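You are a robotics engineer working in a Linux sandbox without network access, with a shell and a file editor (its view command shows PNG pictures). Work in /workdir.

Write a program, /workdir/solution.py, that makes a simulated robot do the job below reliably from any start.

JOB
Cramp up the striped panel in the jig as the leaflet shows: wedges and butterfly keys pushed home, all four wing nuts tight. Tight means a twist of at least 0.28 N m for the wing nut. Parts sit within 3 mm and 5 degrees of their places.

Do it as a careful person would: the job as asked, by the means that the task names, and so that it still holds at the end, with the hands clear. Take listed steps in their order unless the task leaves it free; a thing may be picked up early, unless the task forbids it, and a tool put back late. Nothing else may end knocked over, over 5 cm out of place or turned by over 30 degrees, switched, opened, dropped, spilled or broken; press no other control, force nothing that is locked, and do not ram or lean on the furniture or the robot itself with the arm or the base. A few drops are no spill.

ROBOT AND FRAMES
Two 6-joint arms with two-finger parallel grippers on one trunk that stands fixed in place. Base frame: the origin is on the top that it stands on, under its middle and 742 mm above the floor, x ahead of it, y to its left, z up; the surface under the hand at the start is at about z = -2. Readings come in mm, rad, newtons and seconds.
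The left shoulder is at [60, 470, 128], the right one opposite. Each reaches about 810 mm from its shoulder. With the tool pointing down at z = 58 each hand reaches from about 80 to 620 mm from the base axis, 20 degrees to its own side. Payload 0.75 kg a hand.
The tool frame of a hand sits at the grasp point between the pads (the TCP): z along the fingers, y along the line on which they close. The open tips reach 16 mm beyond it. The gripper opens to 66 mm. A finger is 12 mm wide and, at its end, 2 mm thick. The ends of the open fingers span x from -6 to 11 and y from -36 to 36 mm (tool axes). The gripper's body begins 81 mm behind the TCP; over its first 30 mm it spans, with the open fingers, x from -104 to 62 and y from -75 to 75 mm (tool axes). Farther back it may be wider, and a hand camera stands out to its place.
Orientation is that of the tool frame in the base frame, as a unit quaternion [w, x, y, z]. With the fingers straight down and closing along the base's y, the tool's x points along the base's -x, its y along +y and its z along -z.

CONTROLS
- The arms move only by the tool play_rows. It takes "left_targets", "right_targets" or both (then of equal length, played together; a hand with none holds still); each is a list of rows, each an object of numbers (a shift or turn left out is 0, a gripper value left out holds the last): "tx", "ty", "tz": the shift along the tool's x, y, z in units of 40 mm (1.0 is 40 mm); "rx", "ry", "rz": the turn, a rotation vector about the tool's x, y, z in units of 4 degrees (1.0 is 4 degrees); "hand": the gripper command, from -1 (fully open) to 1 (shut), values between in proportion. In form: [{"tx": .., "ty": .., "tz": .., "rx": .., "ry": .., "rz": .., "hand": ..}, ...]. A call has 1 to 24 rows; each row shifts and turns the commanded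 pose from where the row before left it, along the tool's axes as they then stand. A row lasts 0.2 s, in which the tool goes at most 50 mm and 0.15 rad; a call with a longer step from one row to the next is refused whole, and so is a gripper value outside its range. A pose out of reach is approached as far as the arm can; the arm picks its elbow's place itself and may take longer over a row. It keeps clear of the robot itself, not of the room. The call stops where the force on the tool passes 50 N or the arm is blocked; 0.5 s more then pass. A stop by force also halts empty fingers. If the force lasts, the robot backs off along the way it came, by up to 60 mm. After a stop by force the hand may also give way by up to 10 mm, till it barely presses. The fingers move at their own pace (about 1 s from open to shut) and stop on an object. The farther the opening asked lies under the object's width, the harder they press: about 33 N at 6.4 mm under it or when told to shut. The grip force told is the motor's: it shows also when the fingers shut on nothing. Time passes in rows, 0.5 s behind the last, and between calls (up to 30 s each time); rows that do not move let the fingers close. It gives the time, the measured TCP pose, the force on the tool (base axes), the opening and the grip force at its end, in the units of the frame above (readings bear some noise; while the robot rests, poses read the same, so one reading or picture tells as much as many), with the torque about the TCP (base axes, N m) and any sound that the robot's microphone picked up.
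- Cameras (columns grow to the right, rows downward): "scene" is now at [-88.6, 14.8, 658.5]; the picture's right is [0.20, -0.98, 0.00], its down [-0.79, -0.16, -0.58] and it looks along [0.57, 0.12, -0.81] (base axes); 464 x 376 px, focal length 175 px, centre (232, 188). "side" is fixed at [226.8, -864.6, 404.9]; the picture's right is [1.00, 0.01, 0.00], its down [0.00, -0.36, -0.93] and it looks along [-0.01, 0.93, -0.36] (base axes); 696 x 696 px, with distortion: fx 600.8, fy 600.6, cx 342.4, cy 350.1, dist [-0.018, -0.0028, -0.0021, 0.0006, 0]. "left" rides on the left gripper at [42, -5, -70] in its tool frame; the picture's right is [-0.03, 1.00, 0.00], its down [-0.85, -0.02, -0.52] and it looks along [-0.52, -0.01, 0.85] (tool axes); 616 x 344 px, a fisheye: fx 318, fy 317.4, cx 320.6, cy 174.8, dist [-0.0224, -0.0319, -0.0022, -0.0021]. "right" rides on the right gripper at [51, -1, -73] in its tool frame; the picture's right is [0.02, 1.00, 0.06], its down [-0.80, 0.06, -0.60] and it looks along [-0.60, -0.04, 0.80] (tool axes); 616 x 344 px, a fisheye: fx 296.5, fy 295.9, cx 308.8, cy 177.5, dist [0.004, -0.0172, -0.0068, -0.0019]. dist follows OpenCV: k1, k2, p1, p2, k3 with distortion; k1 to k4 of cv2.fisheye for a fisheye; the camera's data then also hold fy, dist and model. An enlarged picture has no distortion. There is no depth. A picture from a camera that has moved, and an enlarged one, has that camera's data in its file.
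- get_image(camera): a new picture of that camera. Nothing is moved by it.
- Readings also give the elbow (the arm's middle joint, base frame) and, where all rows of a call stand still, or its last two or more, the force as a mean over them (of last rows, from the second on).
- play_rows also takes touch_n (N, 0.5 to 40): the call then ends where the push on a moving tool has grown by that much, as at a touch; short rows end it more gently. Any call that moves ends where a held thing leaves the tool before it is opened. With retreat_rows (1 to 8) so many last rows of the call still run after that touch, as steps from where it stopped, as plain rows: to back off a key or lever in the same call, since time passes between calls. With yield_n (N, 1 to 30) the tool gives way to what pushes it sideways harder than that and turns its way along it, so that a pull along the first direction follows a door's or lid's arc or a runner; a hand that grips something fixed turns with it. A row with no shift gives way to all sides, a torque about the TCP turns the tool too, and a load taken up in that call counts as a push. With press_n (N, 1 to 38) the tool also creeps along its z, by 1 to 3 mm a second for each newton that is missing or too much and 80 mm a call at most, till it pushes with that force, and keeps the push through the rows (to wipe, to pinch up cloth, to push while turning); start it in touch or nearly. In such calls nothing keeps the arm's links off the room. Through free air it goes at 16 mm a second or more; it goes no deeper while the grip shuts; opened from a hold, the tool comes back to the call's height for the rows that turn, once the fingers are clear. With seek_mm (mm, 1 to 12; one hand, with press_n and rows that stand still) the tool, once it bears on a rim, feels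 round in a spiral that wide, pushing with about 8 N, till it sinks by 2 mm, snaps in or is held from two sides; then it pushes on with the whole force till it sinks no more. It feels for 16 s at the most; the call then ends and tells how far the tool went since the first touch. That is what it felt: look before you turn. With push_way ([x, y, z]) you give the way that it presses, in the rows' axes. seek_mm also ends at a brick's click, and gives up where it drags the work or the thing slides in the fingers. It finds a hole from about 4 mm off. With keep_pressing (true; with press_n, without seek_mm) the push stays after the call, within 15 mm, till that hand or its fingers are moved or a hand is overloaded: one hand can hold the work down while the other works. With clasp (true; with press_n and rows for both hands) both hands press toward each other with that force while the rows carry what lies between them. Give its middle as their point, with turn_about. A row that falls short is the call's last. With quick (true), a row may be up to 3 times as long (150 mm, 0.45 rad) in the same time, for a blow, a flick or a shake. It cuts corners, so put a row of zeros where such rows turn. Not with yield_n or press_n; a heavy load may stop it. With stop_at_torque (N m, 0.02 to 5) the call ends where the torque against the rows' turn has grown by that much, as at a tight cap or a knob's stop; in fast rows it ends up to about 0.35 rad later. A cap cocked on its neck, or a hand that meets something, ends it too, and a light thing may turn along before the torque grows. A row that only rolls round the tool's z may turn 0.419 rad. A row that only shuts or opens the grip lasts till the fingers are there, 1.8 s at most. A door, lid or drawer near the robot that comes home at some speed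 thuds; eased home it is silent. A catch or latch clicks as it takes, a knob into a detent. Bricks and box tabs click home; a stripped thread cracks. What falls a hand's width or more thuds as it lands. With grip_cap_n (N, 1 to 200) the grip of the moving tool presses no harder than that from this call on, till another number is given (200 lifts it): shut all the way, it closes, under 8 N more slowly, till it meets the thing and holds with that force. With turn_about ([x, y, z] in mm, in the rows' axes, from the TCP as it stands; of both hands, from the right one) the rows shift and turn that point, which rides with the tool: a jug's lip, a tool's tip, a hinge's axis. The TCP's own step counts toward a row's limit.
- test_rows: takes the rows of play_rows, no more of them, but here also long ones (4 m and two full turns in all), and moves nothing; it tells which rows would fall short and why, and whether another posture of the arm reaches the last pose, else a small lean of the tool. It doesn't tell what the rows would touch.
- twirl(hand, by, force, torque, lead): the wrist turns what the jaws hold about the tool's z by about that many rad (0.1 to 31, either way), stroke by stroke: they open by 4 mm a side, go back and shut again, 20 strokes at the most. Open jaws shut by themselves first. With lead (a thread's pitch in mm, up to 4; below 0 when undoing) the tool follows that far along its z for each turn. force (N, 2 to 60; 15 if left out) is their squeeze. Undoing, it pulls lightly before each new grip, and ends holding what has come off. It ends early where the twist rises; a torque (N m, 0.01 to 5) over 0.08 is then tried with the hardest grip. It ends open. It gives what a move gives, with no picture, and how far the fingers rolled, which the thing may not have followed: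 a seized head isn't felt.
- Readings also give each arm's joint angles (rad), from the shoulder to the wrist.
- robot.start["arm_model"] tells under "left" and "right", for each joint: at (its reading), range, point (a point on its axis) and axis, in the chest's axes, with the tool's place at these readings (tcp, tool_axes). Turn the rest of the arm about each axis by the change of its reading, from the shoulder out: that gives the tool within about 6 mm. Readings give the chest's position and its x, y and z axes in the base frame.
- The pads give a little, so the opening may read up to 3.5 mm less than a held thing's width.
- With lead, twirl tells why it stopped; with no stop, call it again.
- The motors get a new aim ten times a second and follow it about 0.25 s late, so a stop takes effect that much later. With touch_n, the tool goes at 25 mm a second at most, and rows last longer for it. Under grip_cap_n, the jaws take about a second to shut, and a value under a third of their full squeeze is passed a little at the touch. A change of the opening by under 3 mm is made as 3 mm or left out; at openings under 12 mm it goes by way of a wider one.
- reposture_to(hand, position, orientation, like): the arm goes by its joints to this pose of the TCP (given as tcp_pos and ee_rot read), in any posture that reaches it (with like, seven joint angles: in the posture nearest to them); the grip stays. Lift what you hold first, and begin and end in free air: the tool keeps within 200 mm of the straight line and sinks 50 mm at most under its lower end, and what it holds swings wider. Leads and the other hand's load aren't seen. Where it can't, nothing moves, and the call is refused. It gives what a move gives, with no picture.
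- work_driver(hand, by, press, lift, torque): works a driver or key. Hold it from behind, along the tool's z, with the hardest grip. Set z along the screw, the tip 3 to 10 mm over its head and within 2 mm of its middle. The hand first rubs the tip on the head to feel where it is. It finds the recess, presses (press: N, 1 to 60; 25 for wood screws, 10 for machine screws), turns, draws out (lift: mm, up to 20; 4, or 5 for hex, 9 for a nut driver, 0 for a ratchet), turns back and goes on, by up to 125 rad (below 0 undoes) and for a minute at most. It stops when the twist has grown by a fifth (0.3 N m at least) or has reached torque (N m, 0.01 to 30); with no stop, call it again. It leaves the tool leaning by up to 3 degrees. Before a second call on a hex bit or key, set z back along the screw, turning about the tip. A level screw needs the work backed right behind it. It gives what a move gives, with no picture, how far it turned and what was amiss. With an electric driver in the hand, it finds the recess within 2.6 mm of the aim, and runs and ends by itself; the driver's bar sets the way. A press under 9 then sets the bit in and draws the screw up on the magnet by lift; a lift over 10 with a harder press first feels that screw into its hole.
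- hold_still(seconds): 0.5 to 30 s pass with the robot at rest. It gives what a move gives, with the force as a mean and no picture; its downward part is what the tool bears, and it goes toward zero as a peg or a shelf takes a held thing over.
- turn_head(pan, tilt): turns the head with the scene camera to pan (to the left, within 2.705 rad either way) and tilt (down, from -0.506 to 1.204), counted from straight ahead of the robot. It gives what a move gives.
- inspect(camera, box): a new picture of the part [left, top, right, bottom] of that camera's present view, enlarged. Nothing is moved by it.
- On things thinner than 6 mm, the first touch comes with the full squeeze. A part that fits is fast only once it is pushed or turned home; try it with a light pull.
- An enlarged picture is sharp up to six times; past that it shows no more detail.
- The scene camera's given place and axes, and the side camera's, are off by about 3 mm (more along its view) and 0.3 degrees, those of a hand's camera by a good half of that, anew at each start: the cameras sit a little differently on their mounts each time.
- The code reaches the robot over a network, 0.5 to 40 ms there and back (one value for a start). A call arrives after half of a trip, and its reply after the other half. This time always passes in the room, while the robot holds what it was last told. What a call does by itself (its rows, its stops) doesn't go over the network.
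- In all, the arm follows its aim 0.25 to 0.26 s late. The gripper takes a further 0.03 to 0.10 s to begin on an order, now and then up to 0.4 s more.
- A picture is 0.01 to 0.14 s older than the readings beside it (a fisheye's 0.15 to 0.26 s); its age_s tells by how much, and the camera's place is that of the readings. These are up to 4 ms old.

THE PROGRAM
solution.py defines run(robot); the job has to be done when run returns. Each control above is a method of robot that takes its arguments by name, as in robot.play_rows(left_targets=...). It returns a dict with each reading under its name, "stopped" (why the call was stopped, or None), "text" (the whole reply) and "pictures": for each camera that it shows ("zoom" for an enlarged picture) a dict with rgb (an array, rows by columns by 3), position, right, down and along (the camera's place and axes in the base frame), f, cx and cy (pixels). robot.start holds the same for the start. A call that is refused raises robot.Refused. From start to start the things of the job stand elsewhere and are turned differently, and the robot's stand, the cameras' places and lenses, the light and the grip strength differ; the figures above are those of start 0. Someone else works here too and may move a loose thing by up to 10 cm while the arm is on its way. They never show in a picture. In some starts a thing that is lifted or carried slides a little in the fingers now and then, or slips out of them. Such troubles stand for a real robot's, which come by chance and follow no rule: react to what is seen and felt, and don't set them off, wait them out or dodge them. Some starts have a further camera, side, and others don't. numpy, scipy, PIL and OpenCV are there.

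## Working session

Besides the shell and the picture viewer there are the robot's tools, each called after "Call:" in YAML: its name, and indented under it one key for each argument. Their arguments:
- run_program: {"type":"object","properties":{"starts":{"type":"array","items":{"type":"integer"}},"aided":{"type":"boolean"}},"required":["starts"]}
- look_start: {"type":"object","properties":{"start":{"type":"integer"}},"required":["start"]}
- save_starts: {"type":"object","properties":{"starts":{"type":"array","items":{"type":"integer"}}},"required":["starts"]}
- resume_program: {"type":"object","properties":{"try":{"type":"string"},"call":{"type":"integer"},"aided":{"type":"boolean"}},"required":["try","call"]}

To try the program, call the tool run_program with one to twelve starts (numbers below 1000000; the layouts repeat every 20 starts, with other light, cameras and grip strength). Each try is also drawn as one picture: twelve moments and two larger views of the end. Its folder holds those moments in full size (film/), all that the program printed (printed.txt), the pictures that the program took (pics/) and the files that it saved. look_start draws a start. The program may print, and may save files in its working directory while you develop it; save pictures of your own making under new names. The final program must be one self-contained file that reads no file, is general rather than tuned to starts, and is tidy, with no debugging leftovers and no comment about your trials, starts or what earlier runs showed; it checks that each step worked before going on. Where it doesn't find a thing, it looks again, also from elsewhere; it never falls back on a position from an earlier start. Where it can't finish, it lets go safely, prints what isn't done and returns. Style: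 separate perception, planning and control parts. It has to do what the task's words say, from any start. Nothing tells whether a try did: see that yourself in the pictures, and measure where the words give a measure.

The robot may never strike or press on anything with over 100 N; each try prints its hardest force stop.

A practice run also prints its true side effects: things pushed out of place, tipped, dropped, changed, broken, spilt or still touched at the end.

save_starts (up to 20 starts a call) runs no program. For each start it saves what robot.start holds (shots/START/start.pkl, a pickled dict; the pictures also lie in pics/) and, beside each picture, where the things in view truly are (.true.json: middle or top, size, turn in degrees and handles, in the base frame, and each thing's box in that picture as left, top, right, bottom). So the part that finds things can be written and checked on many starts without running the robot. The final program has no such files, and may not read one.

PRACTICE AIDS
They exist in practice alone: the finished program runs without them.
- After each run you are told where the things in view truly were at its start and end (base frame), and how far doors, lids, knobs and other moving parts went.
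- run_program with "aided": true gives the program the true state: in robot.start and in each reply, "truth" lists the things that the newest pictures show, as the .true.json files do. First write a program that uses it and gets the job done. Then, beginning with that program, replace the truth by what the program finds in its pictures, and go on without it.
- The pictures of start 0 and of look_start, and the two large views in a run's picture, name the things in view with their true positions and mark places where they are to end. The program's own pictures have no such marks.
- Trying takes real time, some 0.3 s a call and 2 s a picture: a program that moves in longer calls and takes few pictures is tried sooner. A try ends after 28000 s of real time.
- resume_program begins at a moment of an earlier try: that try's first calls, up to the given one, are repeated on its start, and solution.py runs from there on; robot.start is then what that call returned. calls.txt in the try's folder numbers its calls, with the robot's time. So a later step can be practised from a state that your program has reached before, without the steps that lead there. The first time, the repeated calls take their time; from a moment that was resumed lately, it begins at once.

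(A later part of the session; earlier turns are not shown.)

View /workdir/view/a.png

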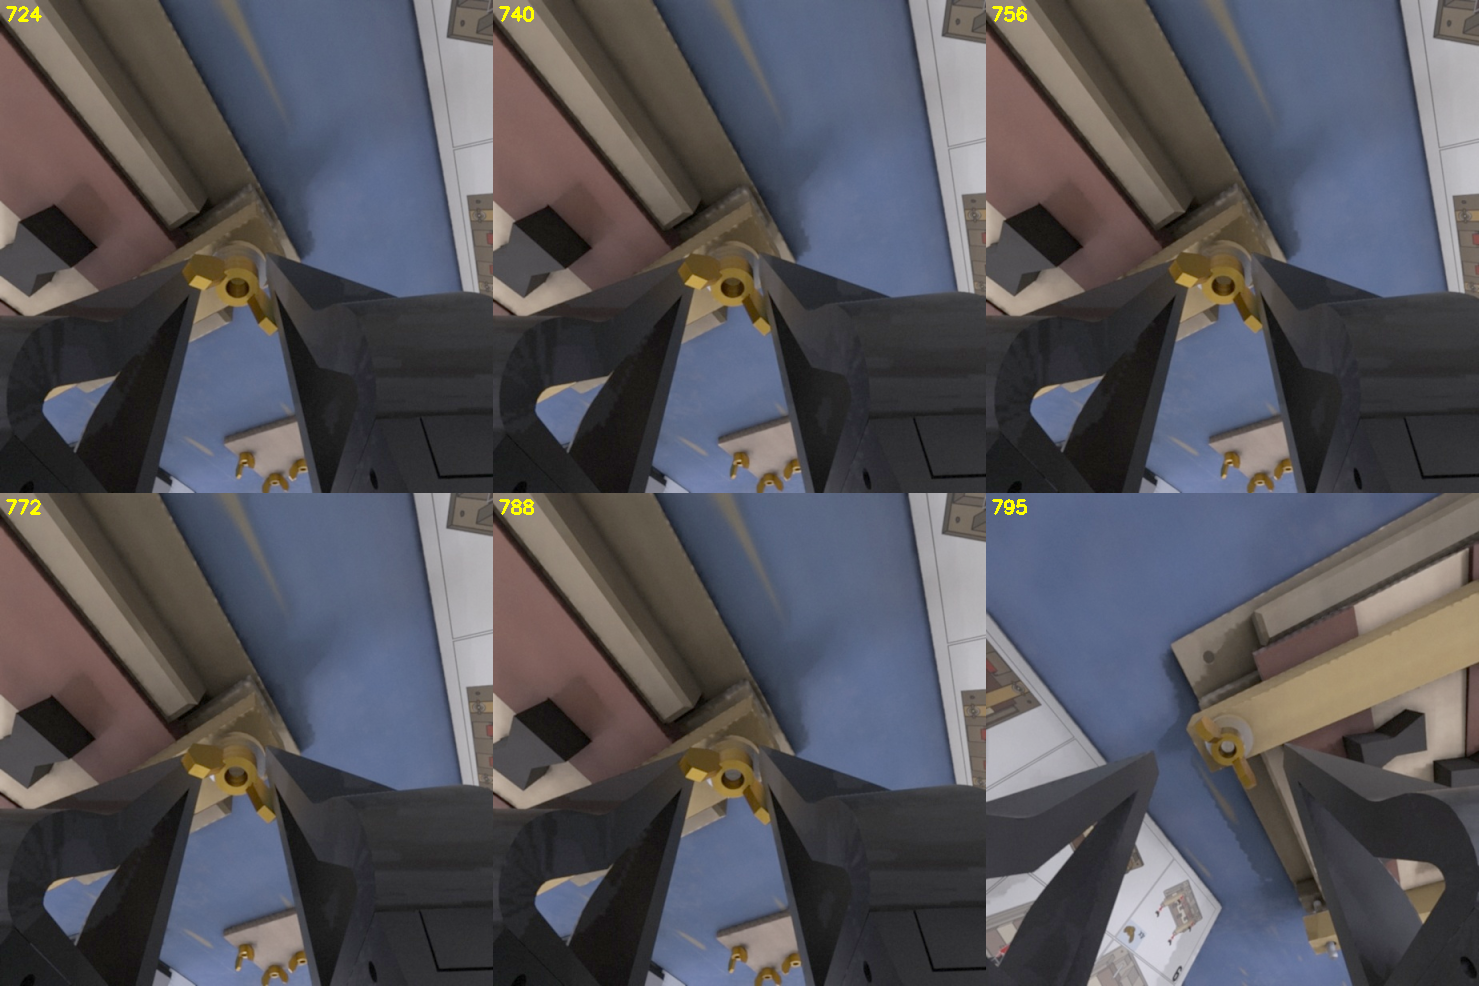

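```bash
cd /workdir && wc -l src/*.py exp/*.py tools/* && cat src/a_geometry.py src/b_kinematics.py
```

```text
   209 src/a_geometry.py
    50 src/b_kinematics.py
   298 src/c_fit.py
   108 src/d_parts.py
   181 src/e_survey.py
   197 src/f_arm.py
    78 src/g_eyes.py
   199 src/h_plan.py
   196 src/i_job.py
    22 exp/base.py
    99 exp/dev.py
    51 exp/e1.py
    19 exp/e2.py
    11 exp/e3.py
    31 exp/nut.py
    22 exp/servo.py
    16 exp/servo2.py
    39 tools/bundle.py
     7 tools/cat.py
    33 tools/click.py
     7 tools/ed.py
    15 tools/grid.py
     3 tools/lg.sh
    11 tools/mk.py
    14 tools/mont.py
     9 tools/p1.py
    14 tools/p2.py
    14 tools/p3.py
    34 tools/p4.py
    29 tools/p5.py
    14 tools/p6.py
    16 tools/p7.py
    68 tools/shapes_dev.py
    23 tools/show.py
    12 tools/t1.py
    15 tools/t10.py
    33 tools/t11.py
    20 tools/t12.py
    17 tools/t13.py
     8 tools/t14.py
    16 tools/t2.py
    25 tools/t3.py
    18 tools/t4.py
    35 tools/t5.py
    21 tools/t6.py
    10 tools/t7.py
     7 tools/t8.py
    16 tools/t9.py
  2390 total
import functools
import itertools
import time

import cv2
import numpy as np
from scipy import ndimage
from scipy.linalg import block_diag
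from scipy.spatial import ConvexHull
from scipy.spatial.transform import Rotation
from scipy.stats import theilslopes

# ======================================================================================
# GEOMETRY: poses (4 x 4, mm) and solid models
# ======================================================================================

DEG = np.pi / 180
X, Y, Z = np.eye(3)


def unit(v):
    v = np.asarray(v, float)
    return v / np.maximum(np.linalg.norm(v, axis=-1, keepdims=True), 1e-12)


def rot(vector):
    return cv2.Rodrigues(np.asarray(vector, float))[0]


def rotvec(matrix):
    return Rotation.from_matrix(matrix[:3, :3]).as_rotvec()


def pose(place=(0, 0, 0), turn=None):
    """A pose from a place and a rotation matrix or vector."""
    out = np.eye(4)
    out[:3, 3] = place
    if turn is not None:
        out[:3, :3] = turn if np.ndim(turn) == 2 else rot(turn)
    return out


def flat(x, y, z=0.0, yaw=0.0):
    return pose((x, y, z), Z * yaw)


def inv(p):
    return pose(-p[:3, :3].T @ p[:3, 3], p[:3, :3].T)


def apply(p, points):
    return np.asarray(points, float) @ p[:3, :3].T + p[:3, 3]


def shifted(p, by):
    return pose(p[:3, 3] + by, p[:3, :3])


def nudged(p, step):
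    """The pose shifted and turned along its own axes."""
    return p @ pose(step[:3], step[3:6])


def difference(a, b):
    """The step with which nudged(a, step) is b."""
    d = inv(a) @ b
    return np.r_[d[:3, 3], rotvec(d)]


def spread(at, axes, sizes):
    """The covariance of steps of one pose, from six spreads along and about the axes of another."""
    d = inv(at) @ axes
    carry = block_diag(d[:3, :3], d[:3, :3])
    carry[:3, 3:] = np.cross(d[:3, 3], d[:3, :3].T).T
    return carry @ np.diag(np.square(sizes)) @ carry.T


def swung(p, point, turn):
    """The pose turned about a point, both in its parent's axes."""
    return pose(point, turn) @ shifted(p, -np.asarray(point, float))


def yaw_of(p):
    return np.arctan2(p[1, 0], p[0, 0])


def angle(a, b):
    return np.arccos(np.clip(unit(a) @ unit(b), -1, 1))


def wrap(a, period=2 * np.pi):
    return (a + period / 2) % period - period / 2


def box(x0, x1, y0, y1, z0, z1):
    return np.array(list(itertools.product((x0, x1), (y0, y1), (z0, z1))), float)


def prism(outline, z0, z1):
    return np.array([(x, y, z) for z in (z0, z1) for x, y in outline], float)


def rectangle(x0, x1, y0, y1, z, inset=0.0):
    (x0, x1), (y0, y1) = sorted((x0, x1)), sorted((y0, y1))
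    return box(x0 + inset, x1 - inset, y0 + inset, y1 - inset, z, z)[::2]


def bevelled(x0, x1, y0, y1, levels):
    """A block given by (height, inset) pairs."""
    return np.vstack([rectangle(x0, x1, y0, y1, z, inset) for z, inset in levels])


def turned(x, y, levels, sides=24):
    """A round piece given by (height, radius) pairs."""
    a = np.arange(sides) * 2 * np.pi / sides
    grow = 2 / (1 + np.cos(np.pi / sides))
    return np.vstack([np.c_[x + r * grow * np.cos(a), y + r * grow * np.sin(a), np.full(sides, z)]
                      for z, r in levels])


class Convex:
    """The convex hull of some corners: its planes and its edges."""

    def __init__(self, corners):
        self.corners = np.asarray(corners, float)
        hull = ConvexHull(self.corners)
        _, first = np.unique(hull.equations.round(5) + 0.0, axis=0, return_index=True)
        self.planes = hull.equations[first]
        self.middle = (self.corners.min(0) + self.corners.max(0)) / 2
        self.radius = np.linalg.norm(self.corners - self.middle, axis=1).max()
        normals = hull.equations[:, :3]
        self.edges = [(*sorted(set(hull.simplices[i]) & set(hull.simplices[j])), normals[i], normals[j])
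                      for i, others in enumerate(hull.neighbors) for j in others
                      if i < j and normals[i] @ normals[j] < 0.9999]

    def outside(self, points):
        """How far the points lie outside the farthest plane; below zero inside."""
        return (points @ self.planes[:, :3].T + self.planes[:, 3]).max(-1)

    def crossing(self, origin, rays):
        """Where rays enter and leave, as shares of their lengths."""
        slope = rays @ self.planes[:, :3].T
        slope[slope == 0] = 1e-12
        at = -(self.planes[:, :3] @ origin + self.planes[:, 3]) / slope
        return np.where(slope < 0, at, 0).max(1), np.where(slope > 0, at, 1).min(1).clip(max=1)


class Shape:
    """A solid made of convex pieces with convex cut-outs, and points along its edges."""

    def __init__(self, pieces, scale=1.0, spacing=1.0):
        self.pieces = [(Convex(np.asarray(piece[0]) * scale), [Convex(np.asarray(c) * scale) for c in piece[1:]])
                       for piece in pieces]
        self.hull = Convex(np.vstack([solid.corners for solid, _ in self.pieces]))
        points, ways, faces, lengths, lines = [], [], [], [], []
        for solid, cuts in self.pieces:
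            for convex in [solid] + cuts:
                for a, b, face_a, face_b in convex.edges:
                    if convex is not solid and face_a @ face_b > 0.93:
                        continue
                    a, b = convex.corners[a], convex.corners[b]
                    count = max(1, int(round(np.linalg.norm(b - a) / spacing)))
                    points.append(a + np.outer((np.arange(count) + 0.5) / count, b - a))
                    ways += [unit(b - a)] * count
                    faces += [(face_a, face_b)] * count
                    lengths += [np.linalg.norm(b - a) / count] * count
                    lines += [len(points)] * count
        points, ways, faces = np.vstack(points), np.array(ways), np.array(faces)
        smooth = (faces[:, 0] * faces[:, 1]).sum(1) > 0.93
        keep = self._real_edges(points, ways, faces, smooth)
        self.points, self.ways, self.faces, self.smooth = points[keep], ways[keep], faces[keep], smooth[keep]
        self.lengths, self.lines = np.array(lengths)[keep], np.array(lines)[keep]

    def _real_edges(self, points, ways, faces, smooth):
        """Leaves out what lies inside the solid, in the air or within a flat face."""
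        across = np.cross(ways, faces[:, 0])
        filled = sum(self.holds(points + 0.05 * (np.cos(a) * faces[:, 0] + np.sin(a) * across)).astype(int)
                     for a in (np.arange(24) + 0.5) * np.pi / 12)
        return np.where(smooth, (filled > 0) & (filled <= 12), filled % 12 != 0)

    def holds(self, points):
        inside = np.zeros(len(points), bool)
        for solid, cuts in self.pieces:
            here = solid.outside(points) < 0
            for cut in cuts:
                here &= cut.outside(points) > 0
            inside |= here
        return inside

    def clearance(self, points):
        return np.min([solid.outside(points) for solid, _ in self.pieces], axis=0)

    def hides(self, origin, points, slack=0.5):
        """Which points the solid hides from the origin."""
        rays = points - origin
        far = np.linalg.norm(rays, axis=1)
        hidden = np.zeros(len(points), bool)
        for solid, cuts in self.pieces:
            to = solid.middle - origin
            along = np.clip(rays @ to / far, 0, far)
            near = np.flatnonzero(~hidden & (np.linalg.norm(rays * (along / far)[:, None] - to, axis=1) < solid.radius))
            if len(near):
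                enter, leave = solid.crossing(origin, rays[near])
                through = leave - enter
                for cut in cuts:
                    a, b = cut.crossing(origin, rays[near])
                    through -= (np.minimum(b, leave) - np.maximum(a, enter)).clip(0)
                hidden[near] = through * far[near] > slack
        return hidden
from a_geometry import *
class Kinematics:
    """One arm: waist, shoulder, elbow, forearm roll, wrist pitch and tool roll."""

    def __init__(self, model, chest):
        used = [0, 1, 3, 4, 5, 6]
        points, axes = np.array(model["point"])[used], np.array(model["axis"])[used]
        at = np.array(model["at"])[used]
        self.signs = np.array([axes[0, 2], 1, 1, axes[0, 2], 1, axes[0, 2]]).round()
        self.low, self.high = np.sort(np.array(model["range"])[used] * self.signs[:, None]).T
        self.shoulder = points[1] + chest
        self.upper = np.linalg.norm(points[2] - points[1])
        self.crank = np.arctan2((points[2] - points[1]) @ np.cross(axes[1], Z), (points[2] - points[1])[2]) - at[1]
        self.fore = np.linalg.norm(points[4] - points[2])
        self.hand = np.linalg.norm(model["tcp"] - points[4])

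    def chain(self, joints):
        """The tool's pose, and a point and the axis of each joint."""
        waist = rot(Z * joints[0])
        elbow = self.shoulder + self.upper * waist @ rot(Y * (joints[1] + self.crank))[:, 2]
        fore = waist @ rot(Y * (joints[1] + joints[2])) @ rot(Z * joints[3])
        wrist = elbow + self.fore * fore[:, 2]
        tool = fore @ rot(Y * joints[4]) @ rot(Z * joints[5])
        return (pose(wrist + self.hand * tool[:, 2], tool),
                np.array([self.shoulder, self.shoulder, elbow, wrist, wrist, wrist]),
                np.array([Z, waist[:, 1], waist[:, 1], fore[:, 2], fore[:, 1], tool[:, 2]]))

    def tool(self, joints):
        return self.chain(joints)[0]

    def heel(self, joints):
        """The corner at the top of the cranked upper arm."""
        lean = np.sin(joints[1])
        return self.shoulder + self.upper * np.cos(self.crank) * np.array(
            [lean * np.cos(joints[0]), lean * np.sin(joints[0]), np.cos(joints[1])])

    def jacobian(self, joints, point=None):
        tool, points, axes = self.chain(joints)
        return np.vstack([np.cross(axes, (tool[:3, 3] if point is None else point) - points).T, axes.T])

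    def joints(self, tool):
        """The joint angles for a pose; beyond reach, those of the stretched arm."""
        wrist = tool[:3, 3] - self.hand * tool[:3, 2] - self.shoulder
        waist = np.arctan2(wrist[1], wrist[0])
        bend = np.arccos(np.clip((wrist @ wrist - self.upper ** 2 - self.fore ** 2) / (2 * self.upper * self.fore), -1, 1))
        lean = (np.arctan2(np.hypot(*wrist[:2]), wrist[2])
                - np.arctan2(self.fore * np.sin(bend), self.upper + self.fore * np.cos(bend)))
        rest = (rot(Z * waist) @ rot(Y * (lean + bend))).T @ tool[:3, :3]
        return np.array([waist, lean - self.crank, bend + self.crank, np.arctan2(rest[1, 2], rest[0, 2]),
                         np.arccos(np.clip(rest[2, 2], -1, 1)), np.arctan2(rest[2, 1], -rest[2, 0])])
```

```bash
cd /workdir && cat src/f_arm.py
```

```text
from e_survey import *
from b_kinematics import *
class Calibration:
    """Learns from pictures where the tool truly is for a reading of the joints.

    A Kalman filter on smooth features of the posture. The first six stand for the joints'
    play and are forgotten as the arm moves.
    """

    WAVES = 40

    def __init__(self, kinematics):
        random = np.random.default_rng(0)
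        self.kinematics = kinematics
        self.waves, self.phases = random.standard_normal((self.WAVES, 3)) / 220, random.uniform(0, 2 * np.pi, self.WAVES)
        count = self._features(np.ones(6)).shape[1]
        self.mean, self.covariance = np.zeros(count), np.eye(count)

    def _features(self, joints):
        tool, jacobian = self.kinematics.tool(joints), self.kinematics.jacobian(joints)
        waves = np.sqrt(2 / self.WAVES) * np.cos(self.waves @ tool[:3, 3] + self.phases)
        in_base = np.hstack([np.diag(np.repeat([1.0, 0.005], 3)), np.diag(np.repeat([6.0, 0.008], 3)),
                             block_diag(0.008 * jacobian[:3], 0.03 * jacobian[3:]),
                             np.kron(np.diag(np.repeat([3.0, 0.006], 3)), waves)])
        return np.hstack([block_diag(tool[:3, :3].T, tool[:3, :3].T) @ in_base, np.diag(np.repeat([0.5, 0.003], 3))])

    def tool(self, joints):
        return nudged(self.kinematics.tool(joints), self._features(joints) @ self.mean)

    def joints(self, tool):
        joints = self.kinematics.joints(tool)
        for _ in range(2):
            joints = self.kinematics.joints(tool @ inv(nudged(np.eye(4), self._features(joints) @ self.mean)))
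        return joints

    def doubt(self, joints):
        features = self._features(joints)
        return features @ self.covariance @ features.T

    def learn(self, joints, tool, covariance):
        features, before = self._features(joints), self.doubt(joints)
        gain = self.covariance @ features.T @ np.linalg.inv(before)
        self.mean += gain @ (difference(self.kinematics.tool(joints), tool) - features @ self.mean)
        self.covariance -= gain @ (before - covariance) @ gain.T
        self.covariance = (self.covariance + self.covariance.T) / 2

    def forget(self, way):
        kept = np.exp(-way / 100)
        self.mean[:6] *= kept
        self.covariance[:6] *= kept
        self.covariance[:, :6] *= kept
        self.covariance[:6, :6] += (1 - kept ** 2) * np.eye(6)


# ======================================================================================
# CONTROL: one arm
# ======================================================================================


def camera_pose(picture):
    return pose(picture["position"], Rotation.from_matrix(np.c_[picture["right"], picture["down"], picture["along"]]).as_matrix())


class Arm:
    """Moves one arm. Its joints are springs with dry friction, so its aim has to lead it."""

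    STIFFNESS = np.array([43.0, 265.0, 227.0, 78.0, 37.0, 11.0]) * 1000
    FRICTION = np.array([4.5, 3.1, 3.0, 1.5, 1.0, 5.3]) / 1000
    WEIGHTS = np.array([19.7, 11.3, 3.7]) * (np.arange(3) >= np.array([0, 0, 1, 2, 2, 2])[:, None])

    def __init__(self, robot, side):
        self.robot, self.side = robot, side
        self.kinematics = Kinematics(robot.start["arm_model"][side], np.round(robot.start["chest position"]))
        self.calibration = Calibration(self.kinematics)
        self.tool = Frame(shape=Shape(hand_pieces(), spacing=12))
        self.mount = Frame(parent=self.tool)
        self.fingers = [Frame(parent=self.tool, shape=Shape(finger_pieces(s), spacing=0.7)) for s in (1, -1)]
        self.covers = [Frame(pose((x, -0.5 * s, 0.5)), finger, finger.shape)
                       for s, finger in zip((1, -1), self.fingers) for x in (-0.6, 0.8)]
        self.held = None
        self._read(robot.start)
        self.aim = self.joints.copy()

    def _read(self, reply):
        def reading(name):
            return np.array(reply[f"{self.side}_{name}"], float)

        joints = np.delete(reading("joint angles"), 2) * self.kinematics.signs
        told = pose(reading("tcp_pos"), Rotation.from_quat(np.roll(reading("ee_rot"), -1)).as_matrix())
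        weights = 1 / np.repeat([0.1, 0.001], 3)
        slopes = block_diag(told[:3, :3].T, told[:3, :3].T) @ self.kinematics.jacobian(joints) * weights[:, None]
        error = difference(self.kinematics.tool(joints), told) * weights
        self.joints = joints + np.linalg.solve(slopes.T @ slopes + np.eye(6) / 0.001 ** 2, slopes.T @ error)
        self.force, self.moment, self.gap = reading("ft_force"), reading("moment"), float(reading("finger_gap"))
        self.tool.local = self.calibration.tool(self.joints)
        for side, finger in zip((1, -1), self.fingers):
            finger.local = pose(Y * side * self.gap / 2)

    @property
    def tip(self):
        return apply(self.tool.pose, FINGERTIP)

    def picture(self, row=120):
        """A wide view from the hand camera about that row of its picture."""
        time.sleep(0.4)
        picture = self.robot.inspect(camera=self.side, box=[88, row - 80, 528, row + 80])["pictures"]["zoom"]
        camera = Frame(inv(self.kinematics.tool(self.joints)) @ camera_pose(picture), self.mount)
        return View(picture, camera, self.covers)

    def _load(self, joints):
        """How far the arm's own weight would bend each joint's spring."""
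        tool, points, axes = self.kinematics.chain(joints)
        links = np.diff([*points[1:4], tool[:3, 3]], axis=0)
        return (self.WEIGHTS * (axes @ np.cross(Z, links).T)).sum(1) / self.STIFFNESS

    def _friction(self, joints):
        return self.FRICTION + 0.3 * np.abs(self._load(joints))

    def play(self, aims, gaps=None, **options):
        """Leads the aim through these joint angles, a row each."""
        poses = [self.kinematics.tool(joints - 0.65 * self._load(joints)) for joints in [self.aim, *aims]]
        steps = np.array([difference(a, b) for a, b in itertools.pairwise(poses)])
        rows = [dict(zip(("tx", "ty", "tz", "rx", "ry", "rz"), step.tolist()))
                for step in (steps / np.repeat([40, 4 * DEG], 3)).round(6)]
        if gaps is not None:
            for row, gap in zip(rows, np.broadcast_to(gaps, len(rows))):
                row["hand"] = float(np.clip(1 - gap / 33, -1, 1))
        self.aim = aims[-1]
        self.calibration.forget(1 + np.linalg.norm(steps * np.repeat([1, 100], 3), axis=1).sum())
        for first in range(0, len(rows), 24):
            reply = self.robot.play_rows(**{f"{self.side}_targets": rows[first:first + 24]}, **options)
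            self._read(reply)
            if reply["stopped"]:
                self.aim = self.joints.copy()
                raise Trouble(f"the {self.side} arm was stopped: {reply['stopped']}")

    def line(self, start, end, speed=1.0):
        """Rows from one posture to another that set off and arrive gently."""
        ways = [np.abs(self.kinematics.jacobian(start + (end - start) * share) @ (end - start)) for share in (0, 0.5, 1)]
        rows = max(max(np.linalg.norm(way[:3]) / 45, np.linalg.norm(way[3:]) / 0.135) for way in ways) / speed
        paces = np.ones(1) if rows < 0.3 else np.r_[0.4, np.ones(int(np.ceil(rows))), 0.4, 0.15]
        return [start + (end - start) * share for share in np.cumsum(paces) / paces.sum()]

    def move(self, postures, gap=None, speed=1.0):
        """Goes through these postures in free air."""
        aims, here, lead = [], self.joints, self.aim - self.joints
        for posture in postures:
            friction = self._friction(posture)
            lead = np.where(np.abs(posture - here) > 0.0004, np.sign(posture - here) * friction,
                            lead.clip(-0.3 * friction, 0.3 * friction))
            if not aims and np.abs(self.aim - here - lead).max() > 0.04:
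                aims = self.line(self.aim, here + lead)
            aims += [aim + lead for aim in self.line(here, posture, speed * (0.7 if self.held else 1.0))]
            here = posture
        first = self.joints
        if len(aims) == 1:  # Very short steps are not followed, so the aim takes a detour within the waist's friction.
            aims.insert(0, aims[0] - np.copysign(0.005, lead[0]) * np.eye(6)[0])
        self.play(aims, gap)
        stuck = (np.abs(self.joints - first) < 0.0007) & (np.abs(here - first) > 0.002)
        self.aim = self.joints + np.where(stuck, 0.75 * lead, lead)

    def settle(self, tool, slack, point=FINGERTIP, tries=7):
        """Corrects the pose till the readings agree with it, with as few of the heavy joints as will do.

        slack: what may be left sideways and in height at that point of the tool, in tilt and in turn.
        """
        weights = 1 / np.repeat(slack, (2, 1, 2, 1))
        for _ in range(tries):
            now = self.tool.pose
            off = np.r_[apply(tool, point) - apply(now, point), rotvec(tool @ inv(now))]
            if np.linalg.norm((off * weights)[:2]) < 1 and np.abs(off * weights).max() < 1:
                return True
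            goal = self.calibration.joints(tool)
            slopes = self.kinematics.jacobian(self.joints, apply(self.kinematics.tool(self.joints), point)) * weights[:, None]
            for heavy in ([], [1], [0], [2], [0, 1], [1, 2]) if np.linalg.norm(off[:3]) < 8 else []:
                free = heavy + [3, 4, 5]
                step = np.zeros(6)
                step[free] = np.linalg.lstsq(slopes[:, free], off * weights, rcond=None)[0]
                if np.abs(slopes @ step - off * weights).max() < 0.8:
                    goal = self.joints + 0.85 * step
                    break
            self.move([goal], speed=0.4)
        return False

    def set_gap(self, gap):
        self.play([self.aim] * 2, gap)

    def bear(self, tool, force, gap=None, point=FINGERTIP, pace=4.0):
        """Aims so that this point of the tool pushes with this force if the tool is held at this pose."""
        joints = self.calibration.joints(tool)
        slopes = self.kinematics.jacobian(joints, apply(self.kinematics.tool(joints), point))
        rest = joints + slopes[:3].T @ force / self.STIFFNESS
        friction = self._friction(joints)
        lead = friction * np.tanh((rest - self.joints) / 0.002)
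        start = self.aim - (self.aim - self.joints).clip(-friction, friction)
        rows = 2 + int(np.linalg.norm(slopes @ (rest - start) * np.repeat([1, 100], 3)) / pace)
        self.play(list(np.linspace(start, rest, rows + 1)[1:] + lead), gap)
```

```bash
cd /workdir && cat src/i_job.py exp/dev.py exp/nut.py
```

```text
from h_plan import *
class Job:
    def __init__(self, robot):
        self.arms = [Arm(robot, side) for side in ("left", "right")]
        for arm in self.arms:
            arm.move([arm.calibration.joints(self.parking(arm))], 66)
            Eyes.find_fingers(arm)
        self.eyes = Eyes(robot, self.arms)
        self.scene = self.eyes.scene
        self.planner = Planner(self.scene, self.arms)
        self.placed = []

    @staticmethod
    def parking(arm):
        x, y, _ = arm.kinematics.shoulder
        return flat(x + 260, y - 25, 290) @ DOWN

    def in_jig(self, x, y, z, yaw=0.0):
        return self.scene.jig.pose @ flat(*np.multiply((x, y, z), self.scene.scale), yaw)

    def travel(self, arm, tool, gap=None):
        for other in self.arms:
            if other is not arm:
                self.park(other)
        arm.move(self.planner.way(arm, tool, max(arm.gap, gap or 0)), gap)

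    def park(self, arm):
        if np.linalg.norm(arm.tool.place - self.parking(arm)[:3, 3]) > 60:
            arm.move(self.planner.way(arm, self.parking(arm), arm.gap))

    def step(self, arm, by, gap=None):
        arm.move([self.planner.within_reach(arm, shifted(arm.tool.pose, by))], gap, speed=0.3)

    def hover(self, arm, tool, slack, point=FINGERTIP):
        return arm.settle(arm.calibration.tool(self.planner.within_reach(arm, tool)), slack, point)

    def fetch(self, arm, thing, grip):
        doubt = [4, 4, 0.2, 0, 0, 5 / thing.size.max()]
        over = thing.size[2] - apply(grip.tool, FINGERTIP)[2]
        self.travel(arm, shifted(thing.pose @ grip.tool, (over + 35) * Z), grip.opening)
        for height, slack in ((over + 6, (2, 3, 0.02, 0.02)), (0, (1, min(1.5, over / 6), 0.012, 0.015))):
            if thing not in self.eyes.look(arm, {thing: doubt}, row=170):
                raise Trouble(f"the {thing.kind} is not where it was")
            self.hover(arm, shifted(thing.pose @ grip.tool, height * Z), slack)
        arm.set_gap(0)
        if abs(arm.gap - grip.width + 1.5) > 3.5:
            raise Trouble(f"the {thing.kind} is not in the fingers")
        thing.attach(arm.tool)
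        off = difference(inv(thing.local), grip.tool)
        thing.local = inv(nudged(inv(thing.local), off * (0, 1, 0, 1, 0, 1)))
        arm.held = thing
        self.step(arm, (40 if thing.kind == "wedge" else 30) * Z)
        if thing not in self.eyes.look(arm):
            raise Trouble(f"the {thing.kind} is not held as it should be")

    def align(self, arm, at, slack=0.5, looks=3):
        """Brings the held thing to a pose by sight."""
        thing = arm.held
        turn = slack / thing.size[:2].max()
        slacks = np.array([slack, 1.2, min(0.02, max(0.006, 2 * turn)), max(0.004, turn)])
        for _ in range(looks):
            if thing not in self.eyes.look(arm):
                raise Trouble(f"the {thing.kind} is not held as it should be")
            before = thing.place
            arm.settle(at @ inv(thing.local), slacks, thing.local[:3, 3])
            if np.linalg.norm(thing.place - before) < 2:
                return

    def lower(self, arm, at, force, pace=4.0):
        """Bears down on the held thing at a pose; gives how far above that it stays."""
        thing = arm.held
        arm.bear(at @ inv(thing.local), -force * at[:3, 2], point=thing.local[:3, 3], pace=pace)
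        return thing.place[2] - at[2, 3]

    def release(self, arm, rise=30):
        thing = arm.held
        thing.attach(None)
        arm.held = None
        arm.set_gap(min(66, arm.gap + 7))
        self.step(arm, rise * Z)

    def bring(self, kind, goal):
        """Picks up a part in a grip that can take it to the goal; gives the arm and the pose to end in."""
        things = [thing for thing in self.scene.of(kind) if thing not in self.placed]
        if not things:
            raise Trouble(f"no loose {kind} is to be seen")
        thing = min(things, key=lambda thing: self.planner.best_hop(thing, thing.pose, [thing.pose], self.arms)[0]
                    + (kind == "dark stave") * angle(thing.pose[:3, 0], goal[:3, 0]))
        for _ in range(3):
            arm, grip, end, last = self.planner.next_hop(thing, goal)
            self.fetch(arm, thing, grip)
            if last:
                return arm, end
            self.travel(arm, shifted(end, 35 * Z) @ inv(thing.local))
            self.align(arm, shifted(end, 10 * Z), 2, looks=1)
            self.lower(arm, end, 3)
            self.release(arm)
            thing.pose = flat(*thing.place[:2], end[2, 3], yaw_of(thing.pose))
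        raise Trouble(f"the {kind} can't be brought to its place")

    def insert(self, arm, end, depth):
        """Lowers the held thing into or onto its place, which it meets so high above its end."""
        thing = arm.held
        self.travel(arm, shifted(end, (depth + 25) * Z) @ inv(thing.local))
        for _ in range(4):
            self.align(arm, shifted(end, (depth + 3) * Z))
            sunk = shifted(end, max(0, depth - 7) * Z)
            for aside in (0 * X, X, -X, Y, -Y):
                if self.lower(arm, shifted(sunk, 2 * aside), 2, pace=2.5) < 3:
                    return
            self.step(arm, 8 * Z)
        raise Trouble(f"the {thing.kind} does not go in")

    def lay_stave(self, kind, row):
        x = FENCE - (row + 0.5) * STAVE_WIDTH
        yaw = np.pi / 2 if row == 0 else -np.pi / 2
        arm, end = self.bring(kind, self.in_jig(x - (2.3 if row == 2 else 10), 0, RAIL_TOP, yaw))
        thing = arm.held
        self.travel(arm, shifted(end, 45 * Z) @ inv(thing.local))
        self.align(arm, shifted(end, 24 * Z), 0.8)
        self.lower(arm, shifted(end, (8 if row == 2 else 0) * Z), 0 if row == 2 else 1)
        self.eyes.look(arm)
        self.release(arm)
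        thing.pose = end
        self.eyes.look(arm, {thing: [1, 2, 1, 0.01, 0.01, 0.01]})
        self.placed.append(thing)
        self.close_up(thing, self.in_jig(x, 0, RAIL_TOP))

    def close_up(self, stave, home):
        scale = self.scene.scale
        touch = home @ flat(-STAVE_WIDTH / 2 * scale - 5, 0, 20 * scale - 8)
        arm, tool = self.planner.best_tool([((tilt / 10) ** 2, pointing(touch @ flat(0, 0, 0, yaw), tilt * DEG))
                                            for yaw in (0, np.pi) for tilt in (0, 10, -10, 20, -20)], 0, self.placed)
        way = home[:3, 0]
        off = (home[:3, 3] - stave.place) @ way
        self.travel(arm, shifted(tool, 30 * Z - way * (off + 7)), 0)
        self.eyes.look(arm)
        arm.settle(shifted(tool, -way * (off + 7)), (2, 2, 0.02, 0.03))
        arm.bear(tool, 5 * way)
        arm.bear(shifted(tool, -5 * way), 0 * way, pace=10)
        self.step(arm, 30 * Z)
        stave.pose = shifted(stave.pose, off * way)
        self.eyes.look(arm, {stave: [0.5, 2, 0.5, 0.005, 0.005, 0.01]})

    def set_wedge(self, side):
        lean = -WEDGE_LEAN * self.scene.jig.pose[:3, 1]
        home = self.in_jig(-81.4, side * SLOT_Y, 21.5, np.pi / 2)
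        arm, end = self.bring("wedge", swung(home, home[:3, 3], lean))
        thing = arm.held
        self.insert(arm, shifted(end, -2.1 * self.scene.jig.pose[:3, 0]), 32.5 * self.scene.scale)
        self.lower(arm, end, 3)
        self.eyes.look(arm)
        self.lower(arm, end, 25, pace=8)
        self.lower(arm, thing.pose, 1, pace=10)
        self.eyes.look(arm)
        self.release(arm)
        self.eyes.look(arm, {thing: [1, 1, 3, 0.01, 0.01, 0.01]})
        self.placed.append(thing)

    def set_key(self, x, y):
        arm, end = self.bring("key", self.in_jig(x, y, PANEL_TOP - POCKET_DEPTH, np.pi / 2))
        thing = arm.held
        self.insert(arm, end, POCKET_DEPTH * self.scene.scale)
        self.lower(arm, end, 3)
        self.eyes.look(arm)
        self.lower(arm, end, 20, pace=8)
        self.lower(arm, thing.pose, 1, pace=10)
        self.eyes.look(arm)
        self.release(arm)
        self.eyes.look(arm, {thing: [1, 1, 3, 0.01, 0.01, 0.01]})
        self.placed.append(thing)

    def slip_on(self, kind, x, y, z):
        arm, end = self.bring(kind, self.in_jig(x, y, z))
        thing = arm.held
        self.insert(arm, end, (STUD_TOP - z) * self.scene.scale)
        self.lower(arm, end, 2)
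        self.eyes.look(arm)
        self.release(arm)
        thing.pose = end
        self.eyes.look(arm, {thing: [1, 1, 3, 0.01, 0.01, 0.01]})
        self.placed.append(thing)

    def steps(self):
        studs = list(itertools.product((STUD_X, -STUD_X), (-STUD_Y, STUD_Y)))
        return ([(self.lay_stave, "dark stave", 0), (self.lay_stave, "light stave", 1), (self.lay_stave, "dark stave", 2)]
                + [(self.set_wedge, side) for side in (1, -1)]
                + [(self.set_key, 0.1 + s * STAVE_WIDTH / 2, s * y) for s in (1, -1) for y in POCKETS]
                + [(self.slip_on, "bar", 0, side * STUD_Y, PANEL_TOP) for side in (1, -1)]
                + [(self.slip_on, "washer", x, y, BAR_TOP) for x, y in studs])


def run(robot):
    job = Job(robot)
    for step, *arguments in job.steps():
        step(*arguments)
import pickle, base64, zlib, io, os, traceback, sys
np.set_printoptions(precision=2, suppress=True, linewidth=220)
_LOG = open('log.txt', 'w'); _DATA = []; _T0 = time.time(); os.makedirs('v', exist_ok=True)
class _Bot:
    def __init__(s, robot, n=0): s.r = robot; s.n = n; s.start = robot.start; s.Refused = robot.Refused; s.t = 0
    def __getattr__(s, name):
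        def call(**kw):
            out = getattr(s.r, name)(**kw); s.n += 1; s.t = out.get('time_s', s.t); s.last = out
            extra = [l for l in out['text'].split('\n') if l and not l.startswith(('time_s', 'left', 'right', 'chest', 'head'))]
            if extra and name not in ('inspect', 'get_image'): log('TEXT', extra, out['stopped'])
            return out
        return call
def log(*a): print(f'[{BOT.n} {BOT.t:.0f}s]', *a, file=_LOG, flush=True)
def _fmt(d): return np.r_[d[:3], d[3:] / DEG].round(1)
def _wrap(cls, name):
    def deco(f):
        old = getattr(cls, name)
        setattr(cls, name, lambda self, *a, **k: f(old, self, *a, **k))
    return deco
def _overlay(view, things, name):
    im = view.rgb[..., ::-1].astype(float); im = np.ascontiguousarray((255 * (im / 255) ** 0.7).astype(np.uint8))
    for t in things:
        o = Outline(view, t, things, 6)
        for p, s in zip(o.pixels, o.support()):
            cv2.circle(im, tuple(np.rint(p * 16).astype(int)), 12, (0, 255, 0) if s > .4 else (0, 0, 255), -1, cv2.LINE_AA, 4)
    cv2.putText(im, name, (5, 20), 0, .6, (0, 255, 255), 2); return im
def _save(view, things, arm=None):
    cv2.imwrite(f'v/{BOT.n:04d}.jpg', view.rgb[..., ::-1], [cv2.IMWRITE_JPEG_QUALITY, 95])
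    _DATA.append(('view', BOT.n, dict(f=view.f, centre=view.centre, cam=view.camera.pose, things=[(t.kind, t.scale, t.pose) for t in things],
                                      tool=arm and arm.tool.pose, gap=arm and arm.gap, joints=arm and arm.joints, side=arm and arm.side)))
@_wrap(Arm, 'picture')
def _(old, self, *a, **k):
    global VIEW
    VIEW = old(self, *a, **k); return VIEW
@_wrap(Eyes, 'panorama')
def _(old, self, *a, **k):
    v = old(self, *a, **k); _save(v, []); return v
@_wrap(Calibration, 'learn')
def _(old, self, joints, tool, cov):
    _DATA.append(('learn', BOT.n, self.kinematics.shoulder[1] > 0, joints, tool, cov, self.tool(joints), self.doubt(joints))); old(self, joints, tool, cov)
@_wrap(Eyes, 'look')
def _(old, self, arm, *a, **k):
    before = arm.tool.pose; held = arm.held; hb = held and held.local; un = (a[0] if a else k.get('unsure')) or {}; ub = {t: t.pose for t in un}; t0 = time.process_time()
    out = old(self, arm, *a, **k); t0 = time.process_time() - t0
    _save(VIEW, self.scene.things, arm)
    def sup(t): s, n = Fit([VIEW], [t], {}, self.scene.things).support(); return f'{s:.2f}/{n}'
    log(' look', arm.side[0], 'dtool', _fmt(difference(before, arm.tool.pose)), 'seen', len(out), 'jig', sup(self.scene.jig),
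        *(['held', sup(held), _fmt(difference(hb, held.local)), 'injig', _fmt(difference(self.scene.jig.pose, held.pose) / np.repeat([self.scene.scale, 1], 3))] if held else []),
        *[f'{t.kind} {sup(t)} {_fmt(difference(p, t.pose))} injig {_fmt(difference(self.scene.jig.pose, t.pose) / np.repeat([self.scene.scale, 1], 3))}' for t, p in ub.items()], f'{t0:.1f}s')
    return out
@_wrap(Arm, 'play')
def _(old, self, aims, *a, **k):
    q0, a0 = self.joints, self.aim
    try: return old(self, aims, *a, **k)
    finally: _DATA.append(('play', BOT.n, self.side, q0, a0, np.array(aims), self.joints, self.force, self.moment, self.gap, None))
@_wrap(Arm, 'settle')
def _(old, self, tool, *a, **k):
    n = BOT.n; out = old(self, tool, *a, **k)
    log(' settle', BOT.n - n, 'calls', out, (self.tip - apply(tool, FINGERTIP)).round(1), _fmt(difference(tool, self.tool.pose))[3:], 'bend', round(self.joints[2] - self.kinematics.crank, 2)); return out
@_wrap(Arm, 'bear')
def _(old, self, tool, force, *a, **k):
    out = old(self, tool, force, *a, **k); log(' bear', np.round(force, 1), 'off', (self.tip - apply(tool, FINGERTIP)).round(1), _fmt(difference(tool, self.tool.pose))[3:], 'F', self.force, 'gap', self.gap); return out
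@_wrap(Arm, 'set_gap')
def _(old, self, gap, *a, **k):
    out = old(self, gap, *a, **k); log(' gap', round(gap, 1), '->', self.gap, BOT.last[self.side + '_grasp_force'], 'N'); return out
@_wrap(Planner, 'next_hop')
def _(old, self, thing, *a, **k):
    t0 = time.process_time(); out = old(self, thing, *a, **k)
    log('HOP', thing.kind, thing.place.round(), out[0].side, 'cost', round(out[1].cost, 1), 'to', out[2][:3, 3].round(), out[3], f'{time.process_time() - t0:.1f}s'); return out
@_wrap(Planner, 'way')
def _(old, self, arm, *a, **k):
    t0 = time.process_time(); out = old(self, arm, *a, **k)
    log(' way', arm.side[0], [arm.calibration.tool(q)[:3, 3].round().astype(int).tolist() for q in out], f'{time.process_time() - t0:.1f}s'); return out
class _P(pickle.Pickler):
    def persistent_id(s, o):
        if o is BOT: return 'bot'
        if isinstance(o, type) and globals().get(o.__name__) is o and o.__module__ == __name__: return ('cls', o.__name__)
        if isinstance(o, Shape):
            for t in JOB.scene.things:
                if t.shape is o: return ('shape', t.kind, t.scale)
class _U(pickle.Unpickler):
    def persistent_load(s, p): return BOT if p == 'bot' else globals()[p[1]] if p[0] == 'cls' else shape_of(*p[1:])
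def run(robot):
    global BOT, JOB
    BOT = _Bot(robot); first = 0
    try:
        if robot.start.get('time_s', 1) > 0:
            JOB, first, BOT.n = _U(io.BytesIO(zlib.decompress(base64.b64decode(STATE)))).load()
        else:
            JOB = Job(BOT)
            log('scale', JOB.scene.scale, 'jig', JOB.scene.jig.place, yaw_of(JOB.scene.jig.pose) / DEG, len(JOB.scene.things), 'mounts', [_fmt(difference(np.eye(4), a.mount.local)) for a in JOB.arms])
        for k, (step, *arguments) in list(enumerate(JOB.steps()))[first:LAST] + [(min(LAST, len(JOB.steps())), (EXTRA,))]:
            b = io.BytesIO(); _P(b).dump((JOB, k, BOT.n)); open(f'state_{k:02d}_{BOT.n}.txt', 'wb').write(base64.b64encode(zlib.compress(b.getvalue())))
            log('STEP', k, step.__name__, arguments, f'real {time.time() - _T0:.0f}'); step(*arguments)
        print('DONE', BOT.n, round(time.time() - _T0))
    except Exception as e:
        log(traceback.format_exc()); print('FAIL', BOT.n, repr(e))
    pickle.dump(_DATA, open('data.pkl', 'wb'))
def EXTRA(): pass
def EXTRA():
    J = JOB; sc = J.scene.scale; arm = J.arms[1]
    thing = J.scene.of('nut')[0]
    grips = [Grip(flat(0, 0, 5 * sc, yaw) @ pose(-4 * X), 0, 39 * sc) for yaw in (np.pi / 2, -np.pi / 2)]
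    grip = min(grips, key=lambda g: abs(arm.calibration.joints(thing.pose @ g.tool)[5]))
    J.fetch(arm, thing, grip)
    end = min(likenesses(thing, J.in_jig(106, -112, STUD_TOP)), key=lambda e: abs(arm.calibration.joints(e @ grip.tool)[5] + 2.3))
    J.travel(arm, shifted(end, 25 * Z) @ inv(thing.local))
    J.align(arm, shifted(end, 3 * Z), 0.6)
    for f, a in ((1.5, 0 * X), (2, X), (2, -X), (2, Y), (2, -Y), (4, 0 * X)):
        log('height', J.lower(arm, shifted(end, a - 1.5 * Z), f))
    J.eyes.look(arm)
    R = np.eye(6)[5]
    J.lower(arm, thing.pose, 0)
    J.release(arm, 26)
    J.eyes.look(arm, {thing: [1, 1, 2, 0.03, 0.03, 0.1]})
    stud = J.in_jig(106, -112, WASHER_TOP + 6)
    tool = min([pointing(flat(*stud[:3, 3], yaw_of(thing.pose) + a) @ pose(-4 * X)) for a in (0, np.pi)], key=lambda t: abs(arm.calibration.joints(t)[5] + 1.5))
    arm.settle(shifted(tool, 28 * Z), (2, 2, .02, .05)); arm.set_gap(25)
    J.eyes.look(arm, {thing: [1, 1, 2, 0.03, 0.03, 0.1]})
    arm.settle(tool, (1, 1.5, .02, .05))
    for stroke in range(7):
        for k in range(12):
            arm.play([arm.aim + R * np.pi / 24 * i for i in (1, 2)])
            lag = (arm.aim - arm.joints)[5]
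            log('turn', stroke, k, 'lag', round(lag * 1e3), 'off', (arm.tool.place - tool[:3, 3]).round(1), arm.moment[2], arm.gap)
            if lag > 0.045: break
        J.eyes.look(arm)
        if lag > 0.045: break
        arm.set_gap(50); arm.play([arm.aim - R * np.pi / 24 * i for i in range(1, 25)]); arm.set_gap(25)
    arm.play([arm.aim - R * 0.14]); arm.set_gap(50); J.step(arm, 30 * Z); J.eyes.look(arm)
```

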